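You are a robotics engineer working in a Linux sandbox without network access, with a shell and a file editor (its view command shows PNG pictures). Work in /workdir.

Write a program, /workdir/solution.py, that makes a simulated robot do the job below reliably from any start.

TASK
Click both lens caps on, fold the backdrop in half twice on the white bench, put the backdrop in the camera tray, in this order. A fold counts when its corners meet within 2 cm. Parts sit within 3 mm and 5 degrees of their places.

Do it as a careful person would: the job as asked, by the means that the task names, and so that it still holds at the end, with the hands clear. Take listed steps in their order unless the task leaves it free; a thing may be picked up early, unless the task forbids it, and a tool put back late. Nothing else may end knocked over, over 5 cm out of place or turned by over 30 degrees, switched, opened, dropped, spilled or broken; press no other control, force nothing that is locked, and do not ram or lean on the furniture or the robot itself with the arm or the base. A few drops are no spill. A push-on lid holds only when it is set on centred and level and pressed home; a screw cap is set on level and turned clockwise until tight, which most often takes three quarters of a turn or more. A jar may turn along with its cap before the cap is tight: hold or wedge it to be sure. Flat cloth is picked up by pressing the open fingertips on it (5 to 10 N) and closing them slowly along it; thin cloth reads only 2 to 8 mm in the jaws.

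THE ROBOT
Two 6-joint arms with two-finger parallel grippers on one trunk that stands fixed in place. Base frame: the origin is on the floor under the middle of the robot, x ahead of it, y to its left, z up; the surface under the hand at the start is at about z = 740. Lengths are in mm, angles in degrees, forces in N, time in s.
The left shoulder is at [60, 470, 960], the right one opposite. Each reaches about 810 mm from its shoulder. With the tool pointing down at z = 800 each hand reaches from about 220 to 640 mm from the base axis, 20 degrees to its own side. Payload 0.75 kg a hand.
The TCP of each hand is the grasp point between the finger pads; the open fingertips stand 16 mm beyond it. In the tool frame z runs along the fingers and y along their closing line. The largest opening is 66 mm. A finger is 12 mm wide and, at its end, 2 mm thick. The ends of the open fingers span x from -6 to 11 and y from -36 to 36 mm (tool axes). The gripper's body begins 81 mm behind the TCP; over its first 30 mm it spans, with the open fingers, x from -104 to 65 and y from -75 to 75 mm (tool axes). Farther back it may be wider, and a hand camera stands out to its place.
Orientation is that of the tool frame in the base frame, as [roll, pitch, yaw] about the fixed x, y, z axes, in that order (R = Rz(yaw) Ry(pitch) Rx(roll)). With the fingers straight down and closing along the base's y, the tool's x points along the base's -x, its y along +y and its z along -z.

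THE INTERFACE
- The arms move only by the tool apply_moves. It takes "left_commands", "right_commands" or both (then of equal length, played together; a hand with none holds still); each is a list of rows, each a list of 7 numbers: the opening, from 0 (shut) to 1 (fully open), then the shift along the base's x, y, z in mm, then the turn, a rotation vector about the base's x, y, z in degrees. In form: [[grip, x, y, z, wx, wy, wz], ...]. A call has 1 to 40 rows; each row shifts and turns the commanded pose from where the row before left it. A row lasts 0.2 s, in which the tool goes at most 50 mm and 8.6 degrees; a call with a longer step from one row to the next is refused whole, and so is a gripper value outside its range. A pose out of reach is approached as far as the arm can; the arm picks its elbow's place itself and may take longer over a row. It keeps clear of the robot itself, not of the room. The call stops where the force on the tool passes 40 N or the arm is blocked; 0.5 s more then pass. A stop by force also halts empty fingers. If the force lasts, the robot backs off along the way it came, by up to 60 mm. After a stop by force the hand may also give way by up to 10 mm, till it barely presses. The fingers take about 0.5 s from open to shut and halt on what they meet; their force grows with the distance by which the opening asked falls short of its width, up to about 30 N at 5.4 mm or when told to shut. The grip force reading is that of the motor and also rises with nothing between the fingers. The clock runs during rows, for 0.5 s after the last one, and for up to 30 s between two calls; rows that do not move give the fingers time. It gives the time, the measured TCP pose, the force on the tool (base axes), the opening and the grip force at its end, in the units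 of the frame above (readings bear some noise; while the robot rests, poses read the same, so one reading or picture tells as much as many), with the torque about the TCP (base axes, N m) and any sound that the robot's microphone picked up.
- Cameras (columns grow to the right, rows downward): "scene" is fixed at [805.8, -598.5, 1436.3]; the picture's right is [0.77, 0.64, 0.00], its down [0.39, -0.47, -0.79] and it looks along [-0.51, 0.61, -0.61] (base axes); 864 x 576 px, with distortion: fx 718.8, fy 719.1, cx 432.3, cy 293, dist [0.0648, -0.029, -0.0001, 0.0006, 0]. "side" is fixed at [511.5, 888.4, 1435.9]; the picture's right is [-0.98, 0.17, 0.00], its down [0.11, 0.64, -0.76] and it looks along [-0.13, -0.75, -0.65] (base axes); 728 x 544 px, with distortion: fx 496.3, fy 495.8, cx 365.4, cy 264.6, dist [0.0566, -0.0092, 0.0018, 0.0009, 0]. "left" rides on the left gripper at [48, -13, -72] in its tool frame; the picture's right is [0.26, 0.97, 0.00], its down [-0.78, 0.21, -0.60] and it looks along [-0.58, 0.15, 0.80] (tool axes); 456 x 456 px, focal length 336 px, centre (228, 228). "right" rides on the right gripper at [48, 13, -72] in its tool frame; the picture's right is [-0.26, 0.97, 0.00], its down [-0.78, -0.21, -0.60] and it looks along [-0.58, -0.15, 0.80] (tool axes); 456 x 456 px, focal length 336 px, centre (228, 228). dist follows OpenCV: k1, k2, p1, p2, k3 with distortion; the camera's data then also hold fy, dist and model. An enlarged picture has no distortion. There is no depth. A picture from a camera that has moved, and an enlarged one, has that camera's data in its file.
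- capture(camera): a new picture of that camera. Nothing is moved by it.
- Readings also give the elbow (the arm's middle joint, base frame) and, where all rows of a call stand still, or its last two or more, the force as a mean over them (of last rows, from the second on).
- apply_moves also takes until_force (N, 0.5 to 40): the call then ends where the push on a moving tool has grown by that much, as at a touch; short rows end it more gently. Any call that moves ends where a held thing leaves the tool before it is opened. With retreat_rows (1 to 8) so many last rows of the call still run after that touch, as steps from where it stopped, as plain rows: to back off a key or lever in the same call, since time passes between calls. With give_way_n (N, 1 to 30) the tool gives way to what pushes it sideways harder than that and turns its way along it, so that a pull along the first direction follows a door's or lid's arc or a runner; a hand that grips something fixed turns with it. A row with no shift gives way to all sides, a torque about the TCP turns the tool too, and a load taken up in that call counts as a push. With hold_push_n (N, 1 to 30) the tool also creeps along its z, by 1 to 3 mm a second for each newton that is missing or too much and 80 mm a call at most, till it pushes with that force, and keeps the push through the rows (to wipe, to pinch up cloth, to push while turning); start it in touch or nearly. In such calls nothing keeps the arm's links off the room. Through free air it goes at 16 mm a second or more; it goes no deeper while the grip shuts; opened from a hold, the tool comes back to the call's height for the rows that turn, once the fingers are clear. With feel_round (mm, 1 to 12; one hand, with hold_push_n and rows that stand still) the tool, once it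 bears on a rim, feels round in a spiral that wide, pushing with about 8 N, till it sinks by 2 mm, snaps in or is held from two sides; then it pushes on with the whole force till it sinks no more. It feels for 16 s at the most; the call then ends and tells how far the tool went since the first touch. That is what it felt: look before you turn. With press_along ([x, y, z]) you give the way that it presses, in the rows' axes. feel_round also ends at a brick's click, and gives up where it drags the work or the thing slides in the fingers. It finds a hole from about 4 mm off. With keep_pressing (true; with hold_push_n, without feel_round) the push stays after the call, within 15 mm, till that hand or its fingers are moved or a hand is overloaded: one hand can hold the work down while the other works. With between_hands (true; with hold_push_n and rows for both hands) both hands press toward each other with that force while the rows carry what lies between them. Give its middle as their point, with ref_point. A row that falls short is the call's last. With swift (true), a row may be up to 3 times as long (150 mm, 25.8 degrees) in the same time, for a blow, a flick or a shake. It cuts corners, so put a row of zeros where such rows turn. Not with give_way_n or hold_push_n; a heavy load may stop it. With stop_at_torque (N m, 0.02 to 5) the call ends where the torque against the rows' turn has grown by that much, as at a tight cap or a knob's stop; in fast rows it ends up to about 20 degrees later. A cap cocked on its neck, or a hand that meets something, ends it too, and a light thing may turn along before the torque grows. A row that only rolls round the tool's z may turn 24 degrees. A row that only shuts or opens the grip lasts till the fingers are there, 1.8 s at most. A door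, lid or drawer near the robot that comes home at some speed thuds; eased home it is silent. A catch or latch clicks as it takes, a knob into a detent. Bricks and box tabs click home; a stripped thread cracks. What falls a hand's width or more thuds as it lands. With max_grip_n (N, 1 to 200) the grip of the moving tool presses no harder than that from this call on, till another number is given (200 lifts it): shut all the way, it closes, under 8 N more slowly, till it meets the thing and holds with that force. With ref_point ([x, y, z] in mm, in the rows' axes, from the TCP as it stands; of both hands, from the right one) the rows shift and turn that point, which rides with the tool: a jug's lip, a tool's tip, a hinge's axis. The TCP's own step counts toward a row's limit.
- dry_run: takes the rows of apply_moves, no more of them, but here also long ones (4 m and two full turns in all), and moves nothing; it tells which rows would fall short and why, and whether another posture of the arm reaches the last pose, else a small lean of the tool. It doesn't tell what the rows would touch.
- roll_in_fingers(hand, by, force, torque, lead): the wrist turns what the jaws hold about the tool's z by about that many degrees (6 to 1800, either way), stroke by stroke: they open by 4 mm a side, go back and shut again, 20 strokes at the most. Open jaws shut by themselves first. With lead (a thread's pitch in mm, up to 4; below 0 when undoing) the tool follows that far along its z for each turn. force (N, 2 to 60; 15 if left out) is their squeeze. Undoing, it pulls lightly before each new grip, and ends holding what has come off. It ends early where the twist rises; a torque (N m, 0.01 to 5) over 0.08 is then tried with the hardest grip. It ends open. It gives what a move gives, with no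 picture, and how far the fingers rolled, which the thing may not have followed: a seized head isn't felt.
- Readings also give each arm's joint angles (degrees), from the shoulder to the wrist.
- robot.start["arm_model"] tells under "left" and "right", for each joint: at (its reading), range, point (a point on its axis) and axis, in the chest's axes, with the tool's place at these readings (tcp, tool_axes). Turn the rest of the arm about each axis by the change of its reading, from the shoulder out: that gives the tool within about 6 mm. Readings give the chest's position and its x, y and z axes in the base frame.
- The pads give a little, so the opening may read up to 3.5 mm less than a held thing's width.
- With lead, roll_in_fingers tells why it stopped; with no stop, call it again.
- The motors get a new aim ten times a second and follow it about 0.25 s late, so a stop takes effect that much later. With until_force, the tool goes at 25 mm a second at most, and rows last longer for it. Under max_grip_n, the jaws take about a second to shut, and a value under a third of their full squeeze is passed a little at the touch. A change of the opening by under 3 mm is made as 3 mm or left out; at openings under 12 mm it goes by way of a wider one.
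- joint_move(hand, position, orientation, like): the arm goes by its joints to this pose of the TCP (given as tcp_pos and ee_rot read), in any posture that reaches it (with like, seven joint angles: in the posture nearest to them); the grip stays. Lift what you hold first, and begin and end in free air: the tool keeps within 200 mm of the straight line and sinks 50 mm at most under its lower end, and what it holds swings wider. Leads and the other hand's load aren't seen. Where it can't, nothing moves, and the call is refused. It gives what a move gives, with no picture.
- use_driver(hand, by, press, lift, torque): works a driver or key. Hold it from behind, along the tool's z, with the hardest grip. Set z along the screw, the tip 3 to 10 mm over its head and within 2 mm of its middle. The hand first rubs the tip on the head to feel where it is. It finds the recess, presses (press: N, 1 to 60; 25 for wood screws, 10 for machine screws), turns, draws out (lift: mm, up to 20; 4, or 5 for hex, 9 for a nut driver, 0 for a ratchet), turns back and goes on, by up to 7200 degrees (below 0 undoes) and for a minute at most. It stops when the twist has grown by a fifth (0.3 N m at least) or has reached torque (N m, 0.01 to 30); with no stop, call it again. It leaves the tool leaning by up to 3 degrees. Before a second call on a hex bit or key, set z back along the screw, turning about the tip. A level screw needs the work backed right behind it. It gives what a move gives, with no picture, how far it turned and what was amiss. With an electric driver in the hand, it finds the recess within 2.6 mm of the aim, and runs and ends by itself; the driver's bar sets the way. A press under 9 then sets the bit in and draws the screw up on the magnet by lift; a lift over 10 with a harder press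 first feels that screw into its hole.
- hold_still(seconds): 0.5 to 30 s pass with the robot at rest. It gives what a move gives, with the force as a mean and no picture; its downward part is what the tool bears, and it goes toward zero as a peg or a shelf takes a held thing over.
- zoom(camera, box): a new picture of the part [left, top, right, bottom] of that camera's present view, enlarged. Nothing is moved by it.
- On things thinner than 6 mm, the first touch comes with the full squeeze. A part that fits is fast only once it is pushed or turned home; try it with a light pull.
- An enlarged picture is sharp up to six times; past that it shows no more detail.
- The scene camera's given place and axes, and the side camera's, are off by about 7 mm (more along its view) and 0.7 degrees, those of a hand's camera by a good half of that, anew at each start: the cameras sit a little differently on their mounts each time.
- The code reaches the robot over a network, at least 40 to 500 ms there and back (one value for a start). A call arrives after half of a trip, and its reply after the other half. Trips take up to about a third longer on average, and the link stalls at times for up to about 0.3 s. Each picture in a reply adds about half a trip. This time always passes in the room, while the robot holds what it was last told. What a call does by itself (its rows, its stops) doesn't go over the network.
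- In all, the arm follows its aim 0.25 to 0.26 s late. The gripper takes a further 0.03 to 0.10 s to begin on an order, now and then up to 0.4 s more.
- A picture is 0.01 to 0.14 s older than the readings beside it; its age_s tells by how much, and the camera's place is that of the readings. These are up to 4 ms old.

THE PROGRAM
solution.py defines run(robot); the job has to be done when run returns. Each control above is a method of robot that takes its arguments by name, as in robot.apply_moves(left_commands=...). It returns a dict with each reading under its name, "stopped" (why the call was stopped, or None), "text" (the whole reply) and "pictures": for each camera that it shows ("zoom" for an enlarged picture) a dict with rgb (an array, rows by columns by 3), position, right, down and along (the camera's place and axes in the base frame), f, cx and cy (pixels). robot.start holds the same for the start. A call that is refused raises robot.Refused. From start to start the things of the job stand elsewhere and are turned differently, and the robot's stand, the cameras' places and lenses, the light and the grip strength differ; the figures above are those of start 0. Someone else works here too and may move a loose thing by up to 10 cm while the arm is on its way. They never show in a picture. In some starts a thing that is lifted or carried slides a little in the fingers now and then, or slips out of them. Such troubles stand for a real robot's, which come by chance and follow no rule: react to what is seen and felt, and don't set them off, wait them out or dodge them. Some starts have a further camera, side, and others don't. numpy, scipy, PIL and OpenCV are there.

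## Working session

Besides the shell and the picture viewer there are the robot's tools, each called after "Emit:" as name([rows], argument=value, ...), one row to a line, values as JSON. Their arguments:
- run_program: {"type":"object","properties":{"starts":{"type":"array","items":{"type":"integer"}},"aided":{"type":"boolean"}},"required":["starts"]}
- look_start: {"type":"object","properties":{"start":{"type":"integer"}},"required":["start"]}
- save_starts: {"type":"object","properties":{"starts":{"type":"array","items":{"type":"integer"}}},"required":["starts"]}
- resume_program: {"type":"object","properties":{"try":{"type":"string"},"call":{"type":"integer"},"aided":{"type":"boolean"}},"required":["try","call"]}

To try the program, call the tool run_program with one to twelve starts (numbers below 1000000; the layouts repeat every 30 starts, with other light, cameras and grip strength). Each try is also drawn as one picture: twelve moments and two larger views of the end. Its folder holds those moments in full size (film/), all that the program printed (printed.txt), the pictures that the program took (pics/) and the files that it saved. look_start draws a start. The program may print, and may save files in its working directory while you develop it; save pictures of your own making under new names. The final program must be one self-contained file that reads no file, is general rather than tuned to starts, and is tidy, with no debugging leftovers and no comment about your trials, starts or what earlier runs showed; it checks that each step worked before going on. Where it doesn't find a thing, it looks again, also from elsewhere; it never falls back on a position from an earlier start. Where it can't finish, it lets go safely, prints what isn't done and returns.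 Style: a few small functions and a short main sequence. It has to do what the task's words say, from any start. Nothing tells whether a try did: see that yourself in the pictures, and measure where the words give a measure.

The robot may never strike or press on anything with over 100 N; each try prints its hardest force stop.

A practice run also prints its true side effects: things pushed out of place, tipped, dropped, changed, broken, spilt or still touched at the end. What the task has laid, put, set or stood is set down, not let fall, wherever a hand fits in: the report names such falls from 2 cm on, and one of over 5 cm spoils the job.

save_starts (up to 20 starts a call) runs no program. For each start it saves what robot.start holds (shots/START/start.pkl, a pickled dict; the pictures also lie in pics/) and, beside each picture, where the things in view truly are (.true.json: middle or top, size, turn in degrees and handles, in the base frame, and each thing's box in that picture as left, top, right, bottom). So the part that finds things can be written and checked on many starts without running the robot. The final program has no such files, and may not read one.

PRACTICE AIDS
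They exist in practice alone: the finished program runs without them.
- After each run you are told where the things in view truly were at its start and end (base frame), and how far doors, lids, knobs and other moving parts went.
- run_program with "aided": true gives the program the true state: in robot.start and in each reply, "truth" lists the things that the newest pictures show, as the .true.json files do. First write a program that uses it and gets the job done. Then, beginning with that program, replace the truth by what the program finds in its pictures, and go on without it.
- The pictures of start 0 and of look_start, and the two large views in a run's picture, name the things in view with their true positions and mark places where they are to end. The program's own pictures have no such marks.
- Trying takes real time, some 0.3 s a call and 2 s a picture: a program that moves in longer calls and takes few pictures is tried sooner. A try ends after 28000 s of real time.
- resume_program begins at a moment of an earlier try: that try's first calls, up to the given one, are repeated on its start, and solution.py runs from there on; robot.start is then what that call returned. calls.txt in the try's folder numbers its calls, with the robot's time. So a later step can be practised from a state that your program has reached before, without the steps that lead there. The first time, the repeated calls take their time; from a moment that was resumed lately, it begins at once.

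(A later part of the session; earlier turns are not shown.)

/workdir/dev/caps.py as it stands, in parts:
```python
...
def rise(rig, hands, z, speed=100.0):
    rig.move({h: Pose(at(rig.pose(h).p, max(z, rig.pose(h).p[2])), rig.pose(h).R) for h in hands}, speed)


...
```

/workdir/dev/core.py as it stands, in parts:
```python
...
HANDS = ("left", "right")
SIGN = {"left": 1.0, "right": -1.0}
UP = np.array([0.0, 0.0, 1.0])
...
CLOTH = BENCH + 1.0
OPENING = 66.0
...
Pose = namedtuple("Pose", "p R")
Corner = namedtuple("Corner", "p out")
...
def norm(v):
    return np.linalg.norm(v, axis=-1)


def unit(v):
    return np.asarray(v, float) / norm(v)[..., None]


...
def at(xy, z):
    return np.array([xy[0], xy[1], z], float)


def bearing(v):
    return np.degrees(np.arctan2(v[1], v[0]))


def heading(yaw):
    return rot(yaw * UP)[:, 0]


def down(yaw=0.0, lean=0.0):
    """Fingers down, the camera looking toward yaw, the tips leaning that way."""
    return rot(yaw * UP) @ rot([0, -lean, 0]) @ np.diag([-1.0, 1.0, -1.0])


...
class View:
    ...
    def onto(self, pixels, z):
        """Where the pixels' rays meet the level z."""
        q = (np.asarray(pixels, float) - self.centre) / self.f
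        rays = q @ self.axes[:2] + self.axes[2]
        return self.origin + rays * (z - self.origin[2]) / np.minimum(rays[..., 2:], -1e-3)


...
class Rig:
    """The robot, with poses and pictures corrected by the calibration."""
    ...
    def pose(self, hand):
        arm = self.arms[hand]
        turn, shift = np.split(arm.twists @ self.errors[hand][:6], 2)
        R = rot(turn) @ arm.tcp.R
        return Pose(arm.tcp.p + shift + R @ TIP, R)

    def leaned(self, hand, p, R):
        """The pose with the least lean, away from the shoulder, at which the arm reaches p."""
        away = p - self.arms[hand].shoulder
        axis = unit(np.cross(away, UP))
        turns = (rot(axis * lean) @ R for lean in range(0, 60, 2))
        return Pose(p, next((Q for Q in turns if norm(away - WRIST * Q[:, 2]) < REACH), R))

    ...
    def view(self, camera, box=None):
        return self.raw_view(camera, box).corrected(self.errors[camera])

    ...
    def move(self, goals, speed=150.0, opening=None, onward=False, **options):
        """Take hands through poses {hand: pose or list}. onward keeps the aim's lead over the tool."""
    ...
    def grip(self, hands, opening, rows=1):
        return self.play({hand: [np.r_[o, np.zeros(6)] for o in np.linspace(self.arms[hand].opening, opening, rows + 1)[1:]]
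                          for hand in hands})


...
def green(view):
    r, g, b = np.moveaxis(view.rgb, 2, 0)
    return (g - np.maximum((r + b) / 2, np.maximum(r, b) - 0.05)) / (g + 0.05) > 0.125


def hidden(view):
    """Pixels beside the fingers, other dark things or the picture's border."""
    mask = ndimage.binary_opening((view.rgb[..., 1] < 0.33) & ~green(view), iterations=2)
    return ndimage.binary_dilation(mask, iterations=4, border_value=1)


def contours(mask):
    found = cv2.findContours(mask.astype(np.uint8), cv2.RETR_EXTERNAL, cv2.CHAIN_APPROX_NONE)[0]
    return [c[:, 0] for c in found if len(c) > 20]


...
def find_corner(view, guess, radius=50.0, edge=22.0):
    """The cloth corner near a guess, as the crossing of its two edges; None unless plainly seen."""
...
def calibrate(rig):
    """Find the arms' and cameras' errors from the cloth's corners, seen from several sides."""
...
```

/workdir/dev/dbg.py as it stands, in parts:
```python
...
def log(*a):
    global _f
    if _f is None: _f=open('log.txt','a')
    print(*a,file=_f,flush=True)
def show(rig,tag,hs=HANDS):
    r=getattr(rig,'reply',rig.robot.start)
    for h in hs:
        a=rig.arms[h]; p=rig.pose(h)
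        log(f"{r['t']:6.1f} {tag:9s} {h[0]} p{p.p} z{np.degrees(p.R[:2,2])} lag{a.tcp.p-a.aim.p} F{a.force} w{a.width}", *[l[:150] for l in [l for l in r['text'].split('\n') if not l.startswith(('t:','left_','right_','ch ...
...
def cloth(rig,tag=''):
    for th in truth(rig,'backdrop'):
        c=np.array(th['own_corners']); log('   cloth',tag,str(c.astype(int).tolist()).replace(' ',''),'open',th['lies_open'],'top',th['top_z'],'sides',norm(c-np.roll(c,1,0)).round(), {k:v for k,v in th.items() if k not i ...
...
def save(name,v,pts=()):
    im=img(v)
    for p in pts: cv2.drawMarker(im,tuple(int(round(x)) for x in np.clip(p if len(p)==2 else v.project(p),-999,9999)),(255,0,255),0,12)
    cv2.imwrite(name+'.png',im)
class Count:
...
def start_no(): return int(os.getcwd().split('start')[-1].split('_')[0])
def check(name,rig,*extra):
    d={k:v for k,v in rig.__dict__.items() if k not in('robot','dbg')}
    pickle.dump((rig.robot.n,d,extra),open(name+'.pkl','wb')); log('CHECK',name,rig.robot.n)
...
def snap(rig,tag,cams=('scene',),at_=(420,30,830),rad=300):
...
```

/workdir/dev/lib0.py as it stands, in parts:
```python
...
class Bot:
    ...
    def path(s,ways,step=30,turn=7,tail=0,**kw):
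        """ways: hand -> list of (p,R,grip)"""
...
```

```bash
cd /workdir
cat > dev/cloth.py <<'EOF'
from caps import *
from dbg import log, show, save, snap, cloth, truth

def press(rig, goals, opening=48, depth=5):
    rig.move({h: Pose(g.p + 25 * UP, g.R) for h, g in goals.items()}, speed=80, opening=opening)
    for height, speed in ((18, 30), (9, 30), (-depth, 18)):
        rig.move({h: Pose(g.p + height * UP, g.R) for h, g in goals.items()}, speed, onward=True)
    show(rig, 'press', goals)
    if not rig.grip(list(goals), 0, 6): rig.grip(list(goals), 0)

def rel(rig,tag):
    T=cloth(rig,tag); log('   REL',tag,T[0]-rig.pose('left').p,T[1]-rig.pose('right').p,'diag',norm(T[0]-T[2]).round(),norm(T[1]-T[3]).round())

def flatten(rig, cs, inset=15, span=44):
    cor=dict(left=cs[0],right=cs[1]); op=span+6
    def gp(h,c):
        s=SIGN[h]; b=bearing(c.out); top=heading(b+s*135); side=heading(b-s*135)
        return Pose(c.p+(span-op/2)*side+inset*top,down(bearing(top)))
    rig.move({h:Pose(gp(h,c).p+80*UP,gp(h,c).R) for h,c in cor.items()},opening=OPENING)
    V={h:rig.view(h) for h in HANDS}
    cor={h:find_corner(V[h],c) or c for h,c in cor.items()}
    g={h:gp(h,c) for h,c in cor.items()}
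    for h in HANDS: save('c_'+h,V[h],[cor[h].p]+[g[h].p+g[h].R[:,1]*s*op/2 for s in (-1,1)]); log('corner',cor[h].p,bearing(cor[h].out))
    press(rig,g,op); snap(rig,'cshut',HANDS)
    rig.move({h:Pose(v.p+80*UP,v.R) for h,v in g.items()},speed=80); show(rig,'up'); rel(rig,'up'); snap(rig,'cup',HANDS)
    w=200-inset
    rig.move(P(rig,480,260,w-20),speed=150); rig.move(P(rig,560,335,w),speed=100);  rig.move(P(rig,625,320,w),speed=80); show(rig,'hang'); rel(rig,'hang')
    rig.move(P(rig,510,250,w),speed=120); cloth(rig)
    rig.move(P(rig,340,70,w),speed=120); cloth(rig)
    rig.move(P(rig,255,25,w),speed=60); show(rig,'low'); rel(rig,'low'); snap(rig,'clow',HANDS)
    rig.grip(HANDS,50,2)
    rise(rig,HANDS,900); snap(rig,'flat',('scene',),(400,20,760),300); rel(rig,'flat')

def P(rig,x,z,w=190,y=25): return {h:rig.leaned(h,np.array([x,y+SIGN[h]*w,740+z]),down(-90*SIGN[h])) for h in HANDS}

def find_edge(view, guess, out, half=30):
    """The cloth's edge near a guess: its point level with the guess, and its outward direction."""
    along = np.cross(UP, out); covered = hidden(view)
    points = np.concatenate([view.onto(c[~covered[c[:, 1], c[:, 0]]], guess[2]) for c in contours(green(view))] + [np.zeros((0, 3))]) - guess
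    points = points[(abs(points @ along) < half) & (abs(points @ out) < 40)]
    if len(points) < 15: return None
    slope, offset = np.polyfit(points @ along, points @ out, 1)
    return Corner(guess + offset * out, unit(out - slope * along))
EOF
cat > solution.py <<'EOF'
import sys; sys.path.insert(0,'/workdir/dev')
from dbg import *
from cloth import *
VAR={2:(7,-1),4:(7,1),7:(12,-1),10:(12,1),13:(30,-1),17:(30,1)}
def run(robot):
    inset,way=VAR[start_no()]; log(inset,way)
    rig=Rig(Count(robot)); cs=calibrate(rig); check('cal',rig,cs)
    flatten(rig,cs,inset)
    T=cloth(rig); check('flat',rig)
    far=dict(left=T[3],right=T[2]); u=unit(at(T[3]-T[2],0)); back=np.cross(UP,u)
    rig.move({h:rig.leaned(h,at(far[h]+30*back+SIGN[h]*u*10,860),down(-90*SIGN[h])) for h in HANDS},opening=OPENING)
    g={}
    for h in HANDS:
        v=rig.view(h); c=find_corner(v,Corner(at(far[h],CLOTH),heading(45*SIGN[h]))); save('corner'+h,v); log('far corner',c and c.p-far[h])
        far[h]=c.p if c else at(far[h],CLOTH)
        g[h]=Pose(far[h]+169*back-18*u*SIGN[h],down(bearing(-u*SIGN[h])))
    rig.move({h:Pose(v.p+70*UP,v.R) for h,v in g.items()})
    for h in HANDS:
        out=u*SIGN[h]; e=find_edge(rig.view(h),far[h]+169*back,out); log('edge',e.p-far[h]-169*back,bearing(e.out)-bearing(out)); g[h]=Pose(e.p-18*out,g[h].R)
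    press(rig,g,48,6); show(rig,'shut'); log('   off',*[rig.pose(h).p-g[h].p for h in HANDS]); snap(rig,'shut',HANDS)
    rig.move({h:Pose(v.p+80*UP,v.R) for h,v in g.items()},speed=80); show(rig,'up'); cloth(rig)
    x0=520 if way<0 else 270; X=lambda d:x0+way*d
    rig.move(P(rig,400,190,184),speed=80); rig.move(P(rig,X(0),185,184),speed=80); show(rig,'hang'); snap(rig,'hang2',('scene',),(x0,20,850),300)
    T=cloth(rig); log('HANG',T[0]-T[3],T[1]-T[2])
    rig.move(P(rig,X(90),120,184),speed=100); cloth(rig)
    rig.move(P(rig,X(185),30,184),speed=80); rig.move(P(rig,X(215),15,184),speed=40); show(rig,'low'); cloth(rig)
    rig.grip(HANDS,30,2); cloth(rig)
    rise(rig,HANDS,860); snap(rig,'fold1',('scene',),(400,20,760),260)
    T=cloth(rig); log('RES',inset,way,T[0]-T[3],T[1]-T[2]); check('fold1',rig)
EOF
```

```text
(no output)
```

Emit:
run_program(starts=[2,4,7,10,13,17], aided=true)

```text
start 2: the program ran to its end; ended at 93 s after 66 calls; force stops 0; side effects: none; picture: runs/016_start2/film.png
truly, at the start (base frame, mm): lens cap middle [368.0, -241.0, 747.0], turned -97.0 degrees; lens cap middle [296.0, -319.0, 747.0], turned -55.0 degrees; backdrop middle [495.0, 29.0, 751.0], its own corners [[350.0, 154.0, 741.0], [403.0, -125.0, 741.0], [639.0, -96.0, 741.0], [592.0, 188.0, 741.0]], 53% lying open; white bench top [595.0, 470.0, 740.0], turned -90.0 degrees; backdrop tray top [465.0, 405.0, 744.0], turned -90.0 degrees; camera tray middle [465.0, 405.0, 757.0], turned -90.0 degrees
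truly, at the end (base frame, mm): lens cap middle [368.0, -241.0, 747.0], turned -97.0 degrees; lens cap middle [296.0, -319.0, 747.0], turned -55.0 degrees; backdrop middle [360.0, 23.0, 742.0], its own corners [[428.0, 231.0, 741.0], [437.0, -168.0, 746.0], [438.0, -177.0, 748.0], [443.0, 219.0, 742.0]], 53% lying open; white bench top [595.0, 470.0, 740.0], turned -90.0 degrees; backdrop tray top [465.0, 405.0, 744.0], turned -90.0 degrees; camera tray middle [465.0, 405.0, 757.0], turned -90.0 degrees

start 4: the program ran to its end; ended at 89 s after 66 calls; force stops 0; side effects: none; picture: runs/016_start4/film.png
truly, at the start (base frame, mm): lens cap middle [350.0, -252.0, 747.0], turned -69.0 degrees; lens cap middle [290.0, -349.0, 747.0], turned -94.0 degrees; backdrop middle [495.0, 29.0, 751.0], its own corners [[350.0, 154.0, 741.0], [403.0, -125.0, 741.0], [639.0, -96.0, 741.0], [592.0, 188.0, 741.0]], 53% lying open; white bench top [595.0, 470.0, 740.0], turned -90.0 degrees; backdrop tray top [465.0, 405.0, 744.0], turned -90.0 degrees; camera tray middle [465.0, 405.0, 757.0], turned -90.0 degrees
truly, at the end (base frame, mm): lens cap middle [350.0, -252.0, 747.0], turned -69.0 degrees; lens cap middle [290.0, -349.0, 747.0], turned -94.0 degrees; backdrop middle [413.0, 31.0, 742.0], its own corners [[337.0, 241.0, 741.0], [329.0, -156.0, 741.0], [340.0, -169.0, 741.0], [342.0, 228.0, 741.0]], 53% lying open; white bench top [595.0, 470.0, 740.0], turned -90.0 degrees; backdrop tray top [465.0, 405.0, 744.0], turned -90.0 degrees; camera tray middle [465.0, 405.0, 757.0], turned -90.0 degrees; stack tube middle [525.0, 610.0, 790.0], turned -90.0 degrees; test slug middle [395.0, 640.0, 752.0], turned -90.0 degrees

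start 7: the program ran to its end; ended at 108 s after 67 calls; force stops 0; side effects: none; picture: runs/016_start7/film.png
truly, at the start (base frame, mm): lens cap middle [380.0, -228.0, 747.0], turned -55.0 degrees; lens cap middle [288.0, -302.0, 747.0], turned -90.0 degrees; backdrop middle [495.0, 29.0, 751.0], its own corners [[350.0, 154.0, 741.0], [403.0, -125.0, 741.0], [639.0, -96.0, 741.0], [592.0, 188.0, 741.0]], 53% lying open; white bench top [595.0, 470.0, 740.0], turned -90.0 degrees; backdrop tray top [465.0, 405.0, 744.0], turned -90.0 degrees; camera tray middle [465.0, 405.0, 757.0], turned -90.0 degrees
truly, at the end (base frame, mm): lens cap middle [380.0, -228.0, 747.0], turned -55.0 degrees; lens cap middle [288.0, -302.0, 747.0], turned -90.0 degrees; backdrop middle [375.0, 26.0, 742.0], its own corners [[448.0, 232.0, 741.0], [450.0, -163.0, 747.0], [451.0, -175.0, 748.0], [459.0, 220.0, 742.0]], 53% lying open; white bench top [595.0, 470.0, 740.0], turned -90.0 degrees; backdrop tray top [465.0, 405.0, 744.0], turned -90.0 degrees; camera tray middle [465.0, 405.0, 757.0], turned -90.0 degrees

start 10: the program ran to its end; ended at 114 s after 66 calls; force stops 0; side effects: none; picture: runs/016_start10/film.png
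truly, at the start (base frame, mm): lens cap middle [332.0, -256.0, 747.0], turned -95.0 degrees; lens cap middle [372.0, -370.0, 747.0], turned -89.0 degrees; backdrop middle [495.0, 29.0, 751.0], its own corners [[350.0, 154.0, 741.0], [403.0, -125.0, 741.0], [639.0, -96.0, 741.0], [592.0, 188.0, 741.0]], 53% lying open; white bench top [595.0, 470.0, 740.0], turned -90.0 degrees; backdrop tray top [465.0, 405.0, 744.0], turned -90.0 degrees
truly, at the end (base frame, mm): lens cap middle [332.0, -256.0, 747.0], turned -95.0 degrees; lens cap middle [372.0, -370.0, 747.0], turned -89.0 degrees; backdrop middle [413.0, 23.0, 742.0], its own corners [[333.0, 231.0, 741.0], [329.0, -164.0, 741.0], [342.0, -177.0, 741.0], [346.0, 223.0, 741.0]], 53% lying open; white bench top [595.0, 470.0, 740.0], turned -90.0 degrees; backdrop tray top [465.0, 405.0, 744.0], turned -90.0 degrees; camera tray middle [465.0, 405.0, 757.0], turned -90.0 degrees; stack tube middle [525.0, 610.0, 790.0], turned -90.0 degrees

start 13: the program crashed; ended at 53 s after 49 calls; force stops 1, the hardest at 40 N; side effects: none; picture: runs/016_start13/film.png
truly, at the start (base frame, mm): lens cap middle [357.0, -236.0, 747.0], turned -69.0 degrees; lens cap middle [336.0, -313.0, 747.0], turned -108.0 degrees; backdrop middle [495.0, 29.0, 751.0], its own corners [[350.0, 154.0, 741.0], [403.0, -125.0, 741.0], [639.0, -96.0, 741.0], [592.0, 188.0, 741.0]], 53% lying open; white bench top [595.0, 470.0, 740.0], turned -90.0 degrees; backdrop tray top [465.0, 405.0, 744.0], turned -90.0 degrees; camera tray middle [465.0, 405.0, 757.0], turned -90.0 degrees
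truly, at the end (base frame, mm): lens cap middle [357.0, -236.0, 747.0], turned -69.0 degrees; lens cap middle [336.0, -313.0, 747.0], turned -108.0 degrees; backdrop middle [466.0, 126.0, 744.0], its own corners [[234.0, 206.0, 730.0], [455.0, 233.0, 741.0], [564.0, -82.0, 741.0], [539.0, 274.0, 743.0]], 50% lying open; white bench top [595.0, 470.0, 740.0], turned -90.0 degrees; backdrop tray top [465.0, 405.0, 744.0], turned -90.0 degrees; camera tray middle [465.0, 405.0, 757.0], turned -90.0 degrees; stack tube middle [525.0, 610.0, 790.0], turned -90.0 degrees; test slug middle [395.0, 640.0, 752.0], turned -90.0 degrees
Traceback (most recent call last):
  File "solution.py", line 19, in run
    out=u*SIGN[h]; e=find_edge(rig.view(h),far[h]+169*back,out); log('edge',e.p-far[h]-169*back,bearing(e.out)-bearing(out)); g[h]=Pose(e.p-18*out,g[h].R)
                                                                            ^^^
AttributeError: 'NoneType' object has no attribute 'p'

start 17: the program crashed; ended at 64 s after 48 calls; force stops 1, the hardest at 43 N; side effects: none; picture: runs/016_start17/film.png
truly, at the start (base frame, mm): lens cap middle [319.0, -245.0, 747.0], turned -89.0 degrees; lens cap middle [333.0, -362.0, 747.0], turned -90.0 degrees; backdrop middle [495.0, 29.0, 751.0], its own corners [[350.0, 154.0, 741.0], [403.0, -125.0, 741.0], [639.0, -96.0, 741.0], [592.0, 188.0, 741.0]], 53% lying open; white bench top [595.0, 470.0, 740.0], turned -90.0 degrees; backdrop tray top [465.0, 405.0, 744.0], turned -90.0 degrees; camera tray middle [465.0, 405.0, 757.0], turned -90.0 degrees
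truly, at the end (base frame, mm): lens cap middle [319.0, -245.0, 747.0], turned -89.0 degrees; lens cap middle [333.0, -362.0, 747.0], turned -90.0 degrees; backdrop middle [452.0, -96.0, 753.0], its own corners [[499.0, -194.0, 741.0], [238.0, -139.0, 756.0], [503.0, -191.0, 741.0], [508.0, 77.0, 741.0]], 48% lying open; white bench top [595.0, 470.0, 740.0], turned -90.0 degrees; backdrop tray top [465.0, 405.0, 744.0], turned -90.0 degrees; camera tray middle [465.0, 405.0, 757.0], turned -90.0 degrees
Traceback (most recent call last):
  File "solution.py", line 19, in run
    out=u*SIGN[h]; e=find_edge(rig.view(h),far[h]+169*back,out); log('edge',e.p-far[h]-169*back,bearing(e.out)-bearing(out)); g[h]=Pose(e.p-18*out,g[h].R)
                                                                            ^^^
AttributeError: 'NoneType' object has no attribute 'p'
```

```bash
cd /workdir; ls; ls dev; ls runs | tail -12; wc -l dev/*.py solution.py
```

```text
dev
pics
runs
shots
solution.py
start0
__pycache__
cal.pkl
cal.py
cal2.py
cal3.py
caps.py
cloth.py
col.py
core.py
dbg.py
lens.py
lib0.py
m_scene_0.png
m_scene_12.png
m_scene_18.png
m_scene_24.png
m_scene_6.png
mo.py
mont.py
ms.py
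o.png
o2.png
t.py
tips.py
tips2.py
015_start10
015_start13
015_start17
015_start2
015_start4
015_start7
016_start10
016_start13
016_start17
016_start2
016_start4
016_start7
  104 dev/cal.py
    8 dev/cal2.py
   31 dev/cal3.py
  170 dev/caps.py
   43 dev/cloth.py
   10 dev/col.py
  352 dev/core.py
   47 dev/dbg.py
   33 dev/lens.py
   62 dev/lib0.py
   15 dev/mo.py
   16 dev/mont.py
   12 dev/ms.py
    9 dev/t.py
   12 dev/tips.py
   18 dev/tips2.py
   29 solution.py
  971 total
```

```bash
cd /workdir; cat dev/core.py
```

```text
"""Cap the stereo camera's lenses, fold the backdrop twice and lay it in the camera tray.

Lengths are in mm, angles in degrees. A pose is (place of the fingertips, tool axes).
"""
from collections import namedtuple
from dataclasses import dataclass, replace

import cv2
import numpy as np
from scipy import ndimage
from scipy.optimize import least_squares
from scipy.spatial.transform import Rotation

HANDS = ("left", "right")
SIGN = {"left": 1.0, "right": -1.0}
UP = np.array([0.0, 0.0, 1.0])
BENCH = 740.0
CLOTH = BENCH + 1.0
OPENING = 66.0
TIP = np.array([3.0, 0.0, 16.0])            # middle of the fingertips in the tool frame
WRIST, REACH = 216.0, 570.0                 # fingertips to wrist, and wrist to shoulder at the most
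TIP_CORNER = np.array([8.0, 33.0, 16.0])    # the corner of an open fingertip that its camera sees

Pose = namedtuple("Pose", "p R")
Corner = namedtuple("Corner", "p out")


class Trouble(Exception):
    """A step that could not be finished."""


# ---------------------------------------------------------------- geometry

def norm(v):
    return np.linalg.norm(v, axis=-1)


def unit(v):
    return np.asarray(v, float) / norm(v)[..., None]


def rot(degrees):
    return cv2.Rodrigues(np.radians(np.asarray(degrees, float)))[0]


def rotvec(R):
    return Rotation.from_matrix(R).as_rotvec(degrees=True)


def at(xy, z):
    return np.array([xy[0], xy[1], z], float)


def bearing(v):
    return np.degrees(np.arctan2(v[1], v[0]))


def heading(yaw):
    return rot(yaw * UP)[:, 0]


def down(yaw=0.0, lean=0.0):
    """Fingers down, the camera looking toward yaw, the tips leaning that way."""
    return rot(yaw * UP) @ rot([0, -lean, 0]) @ np.diag([-1.0, 1.0, -1.0])


# ---------------------------------------------------------------- robot and cameras

@dataclass
class View:
    """A white-balanced picture with its camera's pose and what that pose hangs on."""
    camera: str
    rgb: np.ndarray
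    origin: np.ndarray
    axes: np.ndarray
    f: float
    centre: np.ndarray
    mount: Pose
    twists: np.ndarray

    def corrected(self, errors):
        """errors: six joint offsets, then the camera's turn and shift on its mount."""
        turn, shift = np.split(self.twists @ errors[:6], 2)
        p, R = self.mount
        return replace(self, origin=p + shift + rot(turn) @ (self.origin - p + R @ errors[9:]),
                       axes=self.axes @ (rot(turn) @ rot(R @ errors[6:9])).T)

    def project(self, points):
        q = (np.asarray(points) - self.origin) @ self.axes.T
        return self.centre + self.f * q[..., :2] / np.maximum(q[..., 2:], 1.0)

    def onto(self, pixels, z):
        """Where the pixels' rays meet the level z."""
        q = (np.asarray(pixels, float) - self.centre) / self.f
        rays = q @ self.axes[:2] + self.axes[2]
        return self.origin + rays * (z - self.origin[2]) / np.minimum(rays[..., 2:], -1e-3)


class Arm:
    """One arm's last readings and the TCP pose that it was last told to take."""

    def __init__(self, hand, start):
        self.hand, self.model = hand, start["arm_model"][hand]
        self.chest = Pose(np.array(start["chest position"]), np.array(start["chest axes"]).T)
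        self.shoulder = self.chest.p + self.chest.R @ self.model["point"][1]
        self.read(start)
        self.aim, self.opening = self.tcp, OPENING

    def read(self, reply):
        value = lambda name: np.array(reply[f"{self.hand}_{name}"], float)
        self.tcp = Pose(value("tcp_pos"), Rotation.from_euler("xyz", value("ee_rot"), degrees=True).as_matrix())
        self.force, self.width = value("force"), float(value("width"))
        (p, R), twists = self.chest, []
        for angle, zero, axis, point in zip(value("joint angles"), *map(self.model.get, ("at", "axis", "point"))):
            if any(axis):
                axis, point = R @ axis, p + R @ point
                twists.append(np.r_[axis, np.radians(np.cross(axis, self.tcp.p - point))])
                Q = rot(axis * (angle - zero))
                p, R = point + Q @ (p - point), Q @ R
        self.twists = np.array(twists).T


class Rig:
    """The robot, with poses and pictures corrected by the calibration."""

    def __init__(self, robot):
        self.robot = robot
        self.arms = {hand: Arm(hand, robot.start) for hand in HANDS}
        self.errors = {camera: np.zeros(12) for camera in HANDS + ("scene",)}
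        self.white, self.size = {}, {}
        for camera, picture in robot.start["pictures"].items():
            level = picture["rgb"].min(axis=2)
            self.white[camera] = np.median(picture["rgb"][level >= np.percentile(level, 80)], axis=0)
            self.size[camera] = np.array(level.shape[::-1])

    def pose(self, hand):
        arm = self.arms[hand]
        turn, shift = np.split(arm.twists @ self.errors[hand][:6], 2)
        R = rot(turn) @ arm.tcp.R
        return Pose(arm.tcp.p + shift + R @ TIP, R)

    def leaned(self, hand, p, R):
        """The pose with the least lean, away from the shoulder, at which the arm reaches p."""
        away = p - self.arms[hand].shoulder
        axis = unit(np.cross(away, UP))
        turns = (rot(axis * lean) @ R for lean in range(0, 60, 2))
        return Pose(p, next((Q for Q in turns if norm(away - WRIST * Q[:, 2]) < REACH), R))

    def raw_view(self, camera, box=None):
        box = np.r_[0, 0, self.size[camera]] if box is None else box
        shot = self.robot.zoom(camera=camera, box=[int(v) for v in box])["pictures"]["zoom"]
        arm = self.arms.get(camera)
        rgb = cv2.GaussianBlur((shot["rgb"] / self.white[camera]).astype(np.float32), (0, 0), 1.0)
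        return View(camera, rgb, np.array(shot["position"]), np.array([shot[k] for k in ("right", "down", "along")]),
                    shot["f"], np.array([shot["cx"], shot["cy"]]) - 0.5,
                    arm.tcp if arm else Pose(np.array(shot["position"]), np.eye(3)),
                    arm.twists if arm else np.zeros((6, 6)))

    def view(self, camera, box=None):
        return self.raw_view(camera, box).corrected(self.errors[camera])

    def box(self, view, point, radius):
        """The part of a whole view that shows a ball round the point."""
        half = max(view.f * radius / norm(point - view.origin), self.size[view.camera].min() / 12)
        half = min(half, self.size[view.camera].min() / 2)
        middle = np.clip(view.project(point), half, self.size[view.camera] - half)
        return np.r_[middle - half, middle + half]

    def play(self, rows, **options):
        """Run rows {hand: [[opening, shift, turn], ...]}; false if the robot stopped them."""
        for first in range(0, len(next(iter(rows.values()))), 40):
            part = {hand: np.array(r[first:first + 40], float) for hand, r in rows.items()}
            self.reply = self.robot.apply_moves(**options, **{
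                f"{hand}_commands": (r / np.r_[OPENING, np.ones(6)]).tolist() for hand, r in part.items()})
            cut = self.reply["stopped"] or "out of reach" in self.reply["text"]
            for hand, arm in self.arms.items():
                arm.read(self.reply)
                for row in part.get(hand, []):
                    arm.opening, arm.aim = row[0], arm.tcp if cut else Pose(arm.aim.p + row[1:4], rot(row[4:]) @ arm.aim.R)
            if cut:
                return False
        return True

    def move(self, goals, speed=150.0, opening=None, onward=False, **options):
        """Take hands through poses {hand: pose or list}. onward keeps the aim's lead over the tool."""
        legs = {}
        for hand, poses in goals.items():
            arm, now = self.arms[hand], self.pose(hand)
            base = arm.aim if onward else arm.tcp
            aims = [arm.aim] + [Pose(base.p + (g.p - g.R @ TIP) - (now.p - now.R @ TIP), base.R @ now.R.T @ g.R)
                                for g in (poses if isinstance(poses, list) else [poses])]
            legs[hand] = np.array([np.r_[b.p - a.p, rotvec(b.R @ a.R.T)] for a, b in zip(aims, aims[1:])])
        counts = np.max([np.maximum(norm(leg[:, :3]) / (0.2 * speed), norm(leg[:, 3:]) / 8.0)
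                         for leg in legs.values()], axis=0).astype(int) + 1
        return self.play({hand: [np.r_[self.arms[hand].opening if opening is None else opening, step]
                                 for step in np.repeat(leg / counts[:, None], counts, axis=0)]
                          for hand, leg in legs.items()}, **options)

    def settle(self, goals, within=1.5, tries=3):
        """Take up what the soft joints lag behind the goals."""
        for _ in range(tries):
            off = {hand: goal for hand, goal in goals.items()
                   if max(norm(goal.p - self.pose(hand).p), 2 * norm(rotvec(goal.R @ self.pose(hand).R.T))) > within}
            if not off:
                break
            self.move(off, onward=True)

    def shift(self, shifts, speed=60.0):
        """Shift the aims {hand: vector}."""
        count = int(max(norm(s) for s in shifts.values()) / (0.2 * speed)) + 1
        return self.play({hand: [np.r_[self.arms[hand].opening, s / count, 0, 0, 0]] * count
                          for hand, s in shifts.items()})

    def grip(self, hands, opening, rows=1):
        return self.play({hand: [np.r_[o, np.zeros(6)] for o in np.linspace(self.arms[hand].opening, opening, rows + 1)[1:]]
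                          for hand in hands})


# ---------------------------------------------------------------- seeing

def green(view):
    r, g, b = np.moveaxis(view.rgb, 2, 0)
    return (g - np.maximum((r + b) / 2, np.maximum(r, b) - 0.05)) / (g + 0.05) > 0.125


def hidden(view):
    """Pixels beside the fingers, other dark things or the picture's border."""
    mask = ndimage.binary_opening((view.rgb[..., 1] < 0.33) & ~green(view), iterations=2)
    return ndimage.binary_dilation(mask, iterations=4, border_value=1)


def contours(mask):
    found = cv2.findContours(mask.astype(np.uint8), cv2.RETR_EXTERNAL, cv2.CHAIN_APPROX_NONE)[0]
    return [c[:, 0] for c in found if len(c) > 20]


def area(points):
    return cv2.contourArea(np.float32(points[:, :2]))


def in_reach(point):
    return 200 < point[0] < 800 and abs(point[1]) < 650


def cloth_outline(view, z=CLOTH):
    """The outline of the largest green patch on the bench."""
    outlines = [view.onto(c, z) for c in contours(green(view))]
    outlines = [o for o in outlines if in_reach(o.mean(axis=0)) and area(o) > 8000]
    return max(outlines, key=area, default=None)


def outer_corners(outline):
    """The four points of an outline that reach farthest along its diagonals, anticlockwise."""
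    yaw = (cv2.minAreaRect(np.float32(outline[:, :2]))[2] + 45) % 90 - 45
    ways = [heading(yaw + turn) for turn in (135, 225, 315, 45)]
    return [Corner(outline[np.argmax(outline @ way)], way) for way in ways]


def find_corner(view, guess, radius=50.0, edge=22.0):
    """The cloth corner near a guess, as the crossing of its two edges; None unless plainly seen."""
    best, covered = None, hidden(view)
    for pixels in contours(green(view)):
        points = view.onto(pixels, guess.p[2])
        reach = np.where(norm(points - guess.p) < radius, points @ guess.out, -np.inf)
        if np.isfinite(reach.max()) and (best is None or reach.max() > best[0]):
            best = reach.max(), np.roll(points, -reach.argmax(), axis=0), np.roll(pixels, -reach.argmax(), axis=0)
    if best is None:
        return None
    _, points, pixels = best
    lines, seen = [], ~covered[pixels[:, 1], pixels[:, 0]]
    for run, clear in ((points, seen), (points[::-1], seen[::-1])):
        far = norm(run - points[0])
        end = np.argmax((far > edge) | ~clear)
        part = run[:end][far[:end] > 3]
        if len(part) < 4 or far[end] < 0.6 * edge:
            return None
        middle = part.mean(axis=0)
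        way = np.linalg.svd(part - middle, full_matrices=False)[2][0]
        lines.append((middle, way * np.sign(way @ (middle - points[0]))))
    (a, u), (b, v) = lines
    if abs(u @ v) > 0.65:
        return None
    point = a + u * np.cross(b - a, v)[2] / np.cross(u, v)[2]
    return Corner(point, -unit(u + v)) if norm(point - points[0]) < 6 else None


def fingertips(views):
    """The open fingertips' corners, as (point, pixel), from the pixels that are dark in every view."""
    view, found = views[0], []
    dark = np.max([v.rgb[..., 1] + green(v) for v in views], axis=0) < 0.5
    labels = ndimage.label(ndimage.binary_opening(dark))[0]
    for side in (-1, 1):
        corner = TIP_CORNER * [1, side, 1]
        points = view.mount.p + np.array([corner, corner + [1, -0.8 * side, 0], corner + [0, 8 * side, -25]]) @ view.mount.R.T
        pixel, beyond, shank = view.project(points)
        spots = np.argwhere(labels > 0)[:, ::-1]
        finger = labels[tuple(spots[norm(spots - shank).argmin()][::-1])]
        spots = np.argwhere(labels == finger)[:, ::-1]
        spots, way = spots[norm(spots - pixel) < 70], unit(beyond - pixel)
        reach = spots @ way
        found.append((points[0], spots[reach > reach.max() - 1].mean(axis=0) + 1.5 * way))
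    return found


# ---------------------------------------------------------------- calibration

def adjust(sights, tips, marks):
    """Fit every camera's errors and the marks' places to sights (view, mark number, pixel)."""
    cameras = HANDS + ("scene",)
    spread = np.r_[np.tile(np.r_[0.8, 0.8, 0.8, 1.8, 1.8, 1.8, [0.35] * 3, [6.0] * 3], 2),
                   [1.0] * 6, [0.6] * 3, [7.0] * 3, np.tile([40.0, 40.0, 0.7], len(marks))]

    def unpack(x):
        x = x * spread
        return dict(zip(cameras, x[:36].reshape(3, 12))), marks + x[36:].reshape(-1, 3)

    def misfit(x):
        errors, places = unpack(x)
        gaps = [(v.corrected(errors[v.camera]).project(places[i]) - pixel) * 500 / v.f for v, i, pixel in sights]
        gaps += [v.corrected(np.r_[np.zeros(6), errors[v.camera][6:]]).project(p) - pixel for v, p, pixel in tips]
        return np.concatenate([g / (1 + g @ g / 9) ** 0.25 for g in gaps] + [x])

    fit = least_squares(misfit, np.zeros(len(spread)), max_nfev=40)
    return unpack(fit.x) + (norm(fit.fun[:-len(spread)].reshape(-1, 2)),)


def calibrate(rig):
    """Find the arms' and cameras' errors from the cloth's corners, seen from several sides."""
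    whole = rig.raw_view("scene")
    outline = cloth_outline(whole)
    middle = outline.mean(axis=0)
    close = rig.raw_view("scene", rig.box(whole, middle, 1.1 * norm(outline - middle).max()))
    corners = [find_corner(close, c) or c for c in outer_corners(cloth_outline(close))]
    views, tips = {"scene": [close], "left": [], "right": []}, []
    for back, aside, height, yaw in ((130, 170, 300, 45), (40, 240, 240, 85), (170, 170, 200, 15), (30, 150, 130, 10)):
        rig.move({hand: Pose(middle + [-back, SIGN[hand] * aside, height], down(-SIGN[hand] * yaw)) for hand in HANDS},
                 speed=220, opening=OPENING)
        rig.grip(HANDS, OPENING)
        for hand in HANDS:
            views[hand].append(rig.raw_view(hand))
    for hand in HANDS:
        tips += [(views[hand][0], *tip) for tip in fingertips(views[hand])]
    for radius in (70, 25):
        sights = []
        for raw in sum(views.values(), []):
            view = raw.corrected(rig.errors[raw.camera])
            found = [find_corner(view, corner, radius) for corner in corners]
            sights += [(raw, i, view.project(c.p)) for i, c in enumerate(found) if c]
        rig.errors, places, gaps = adjust(sights, tips, np.array([at(c.p, CLOTH) for c in corners]))
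        corners = [Corner(p, c.out) for p, c in zip(places, corners)]
    rig.dbg = views, sights, tips, gaps
    return corners
```

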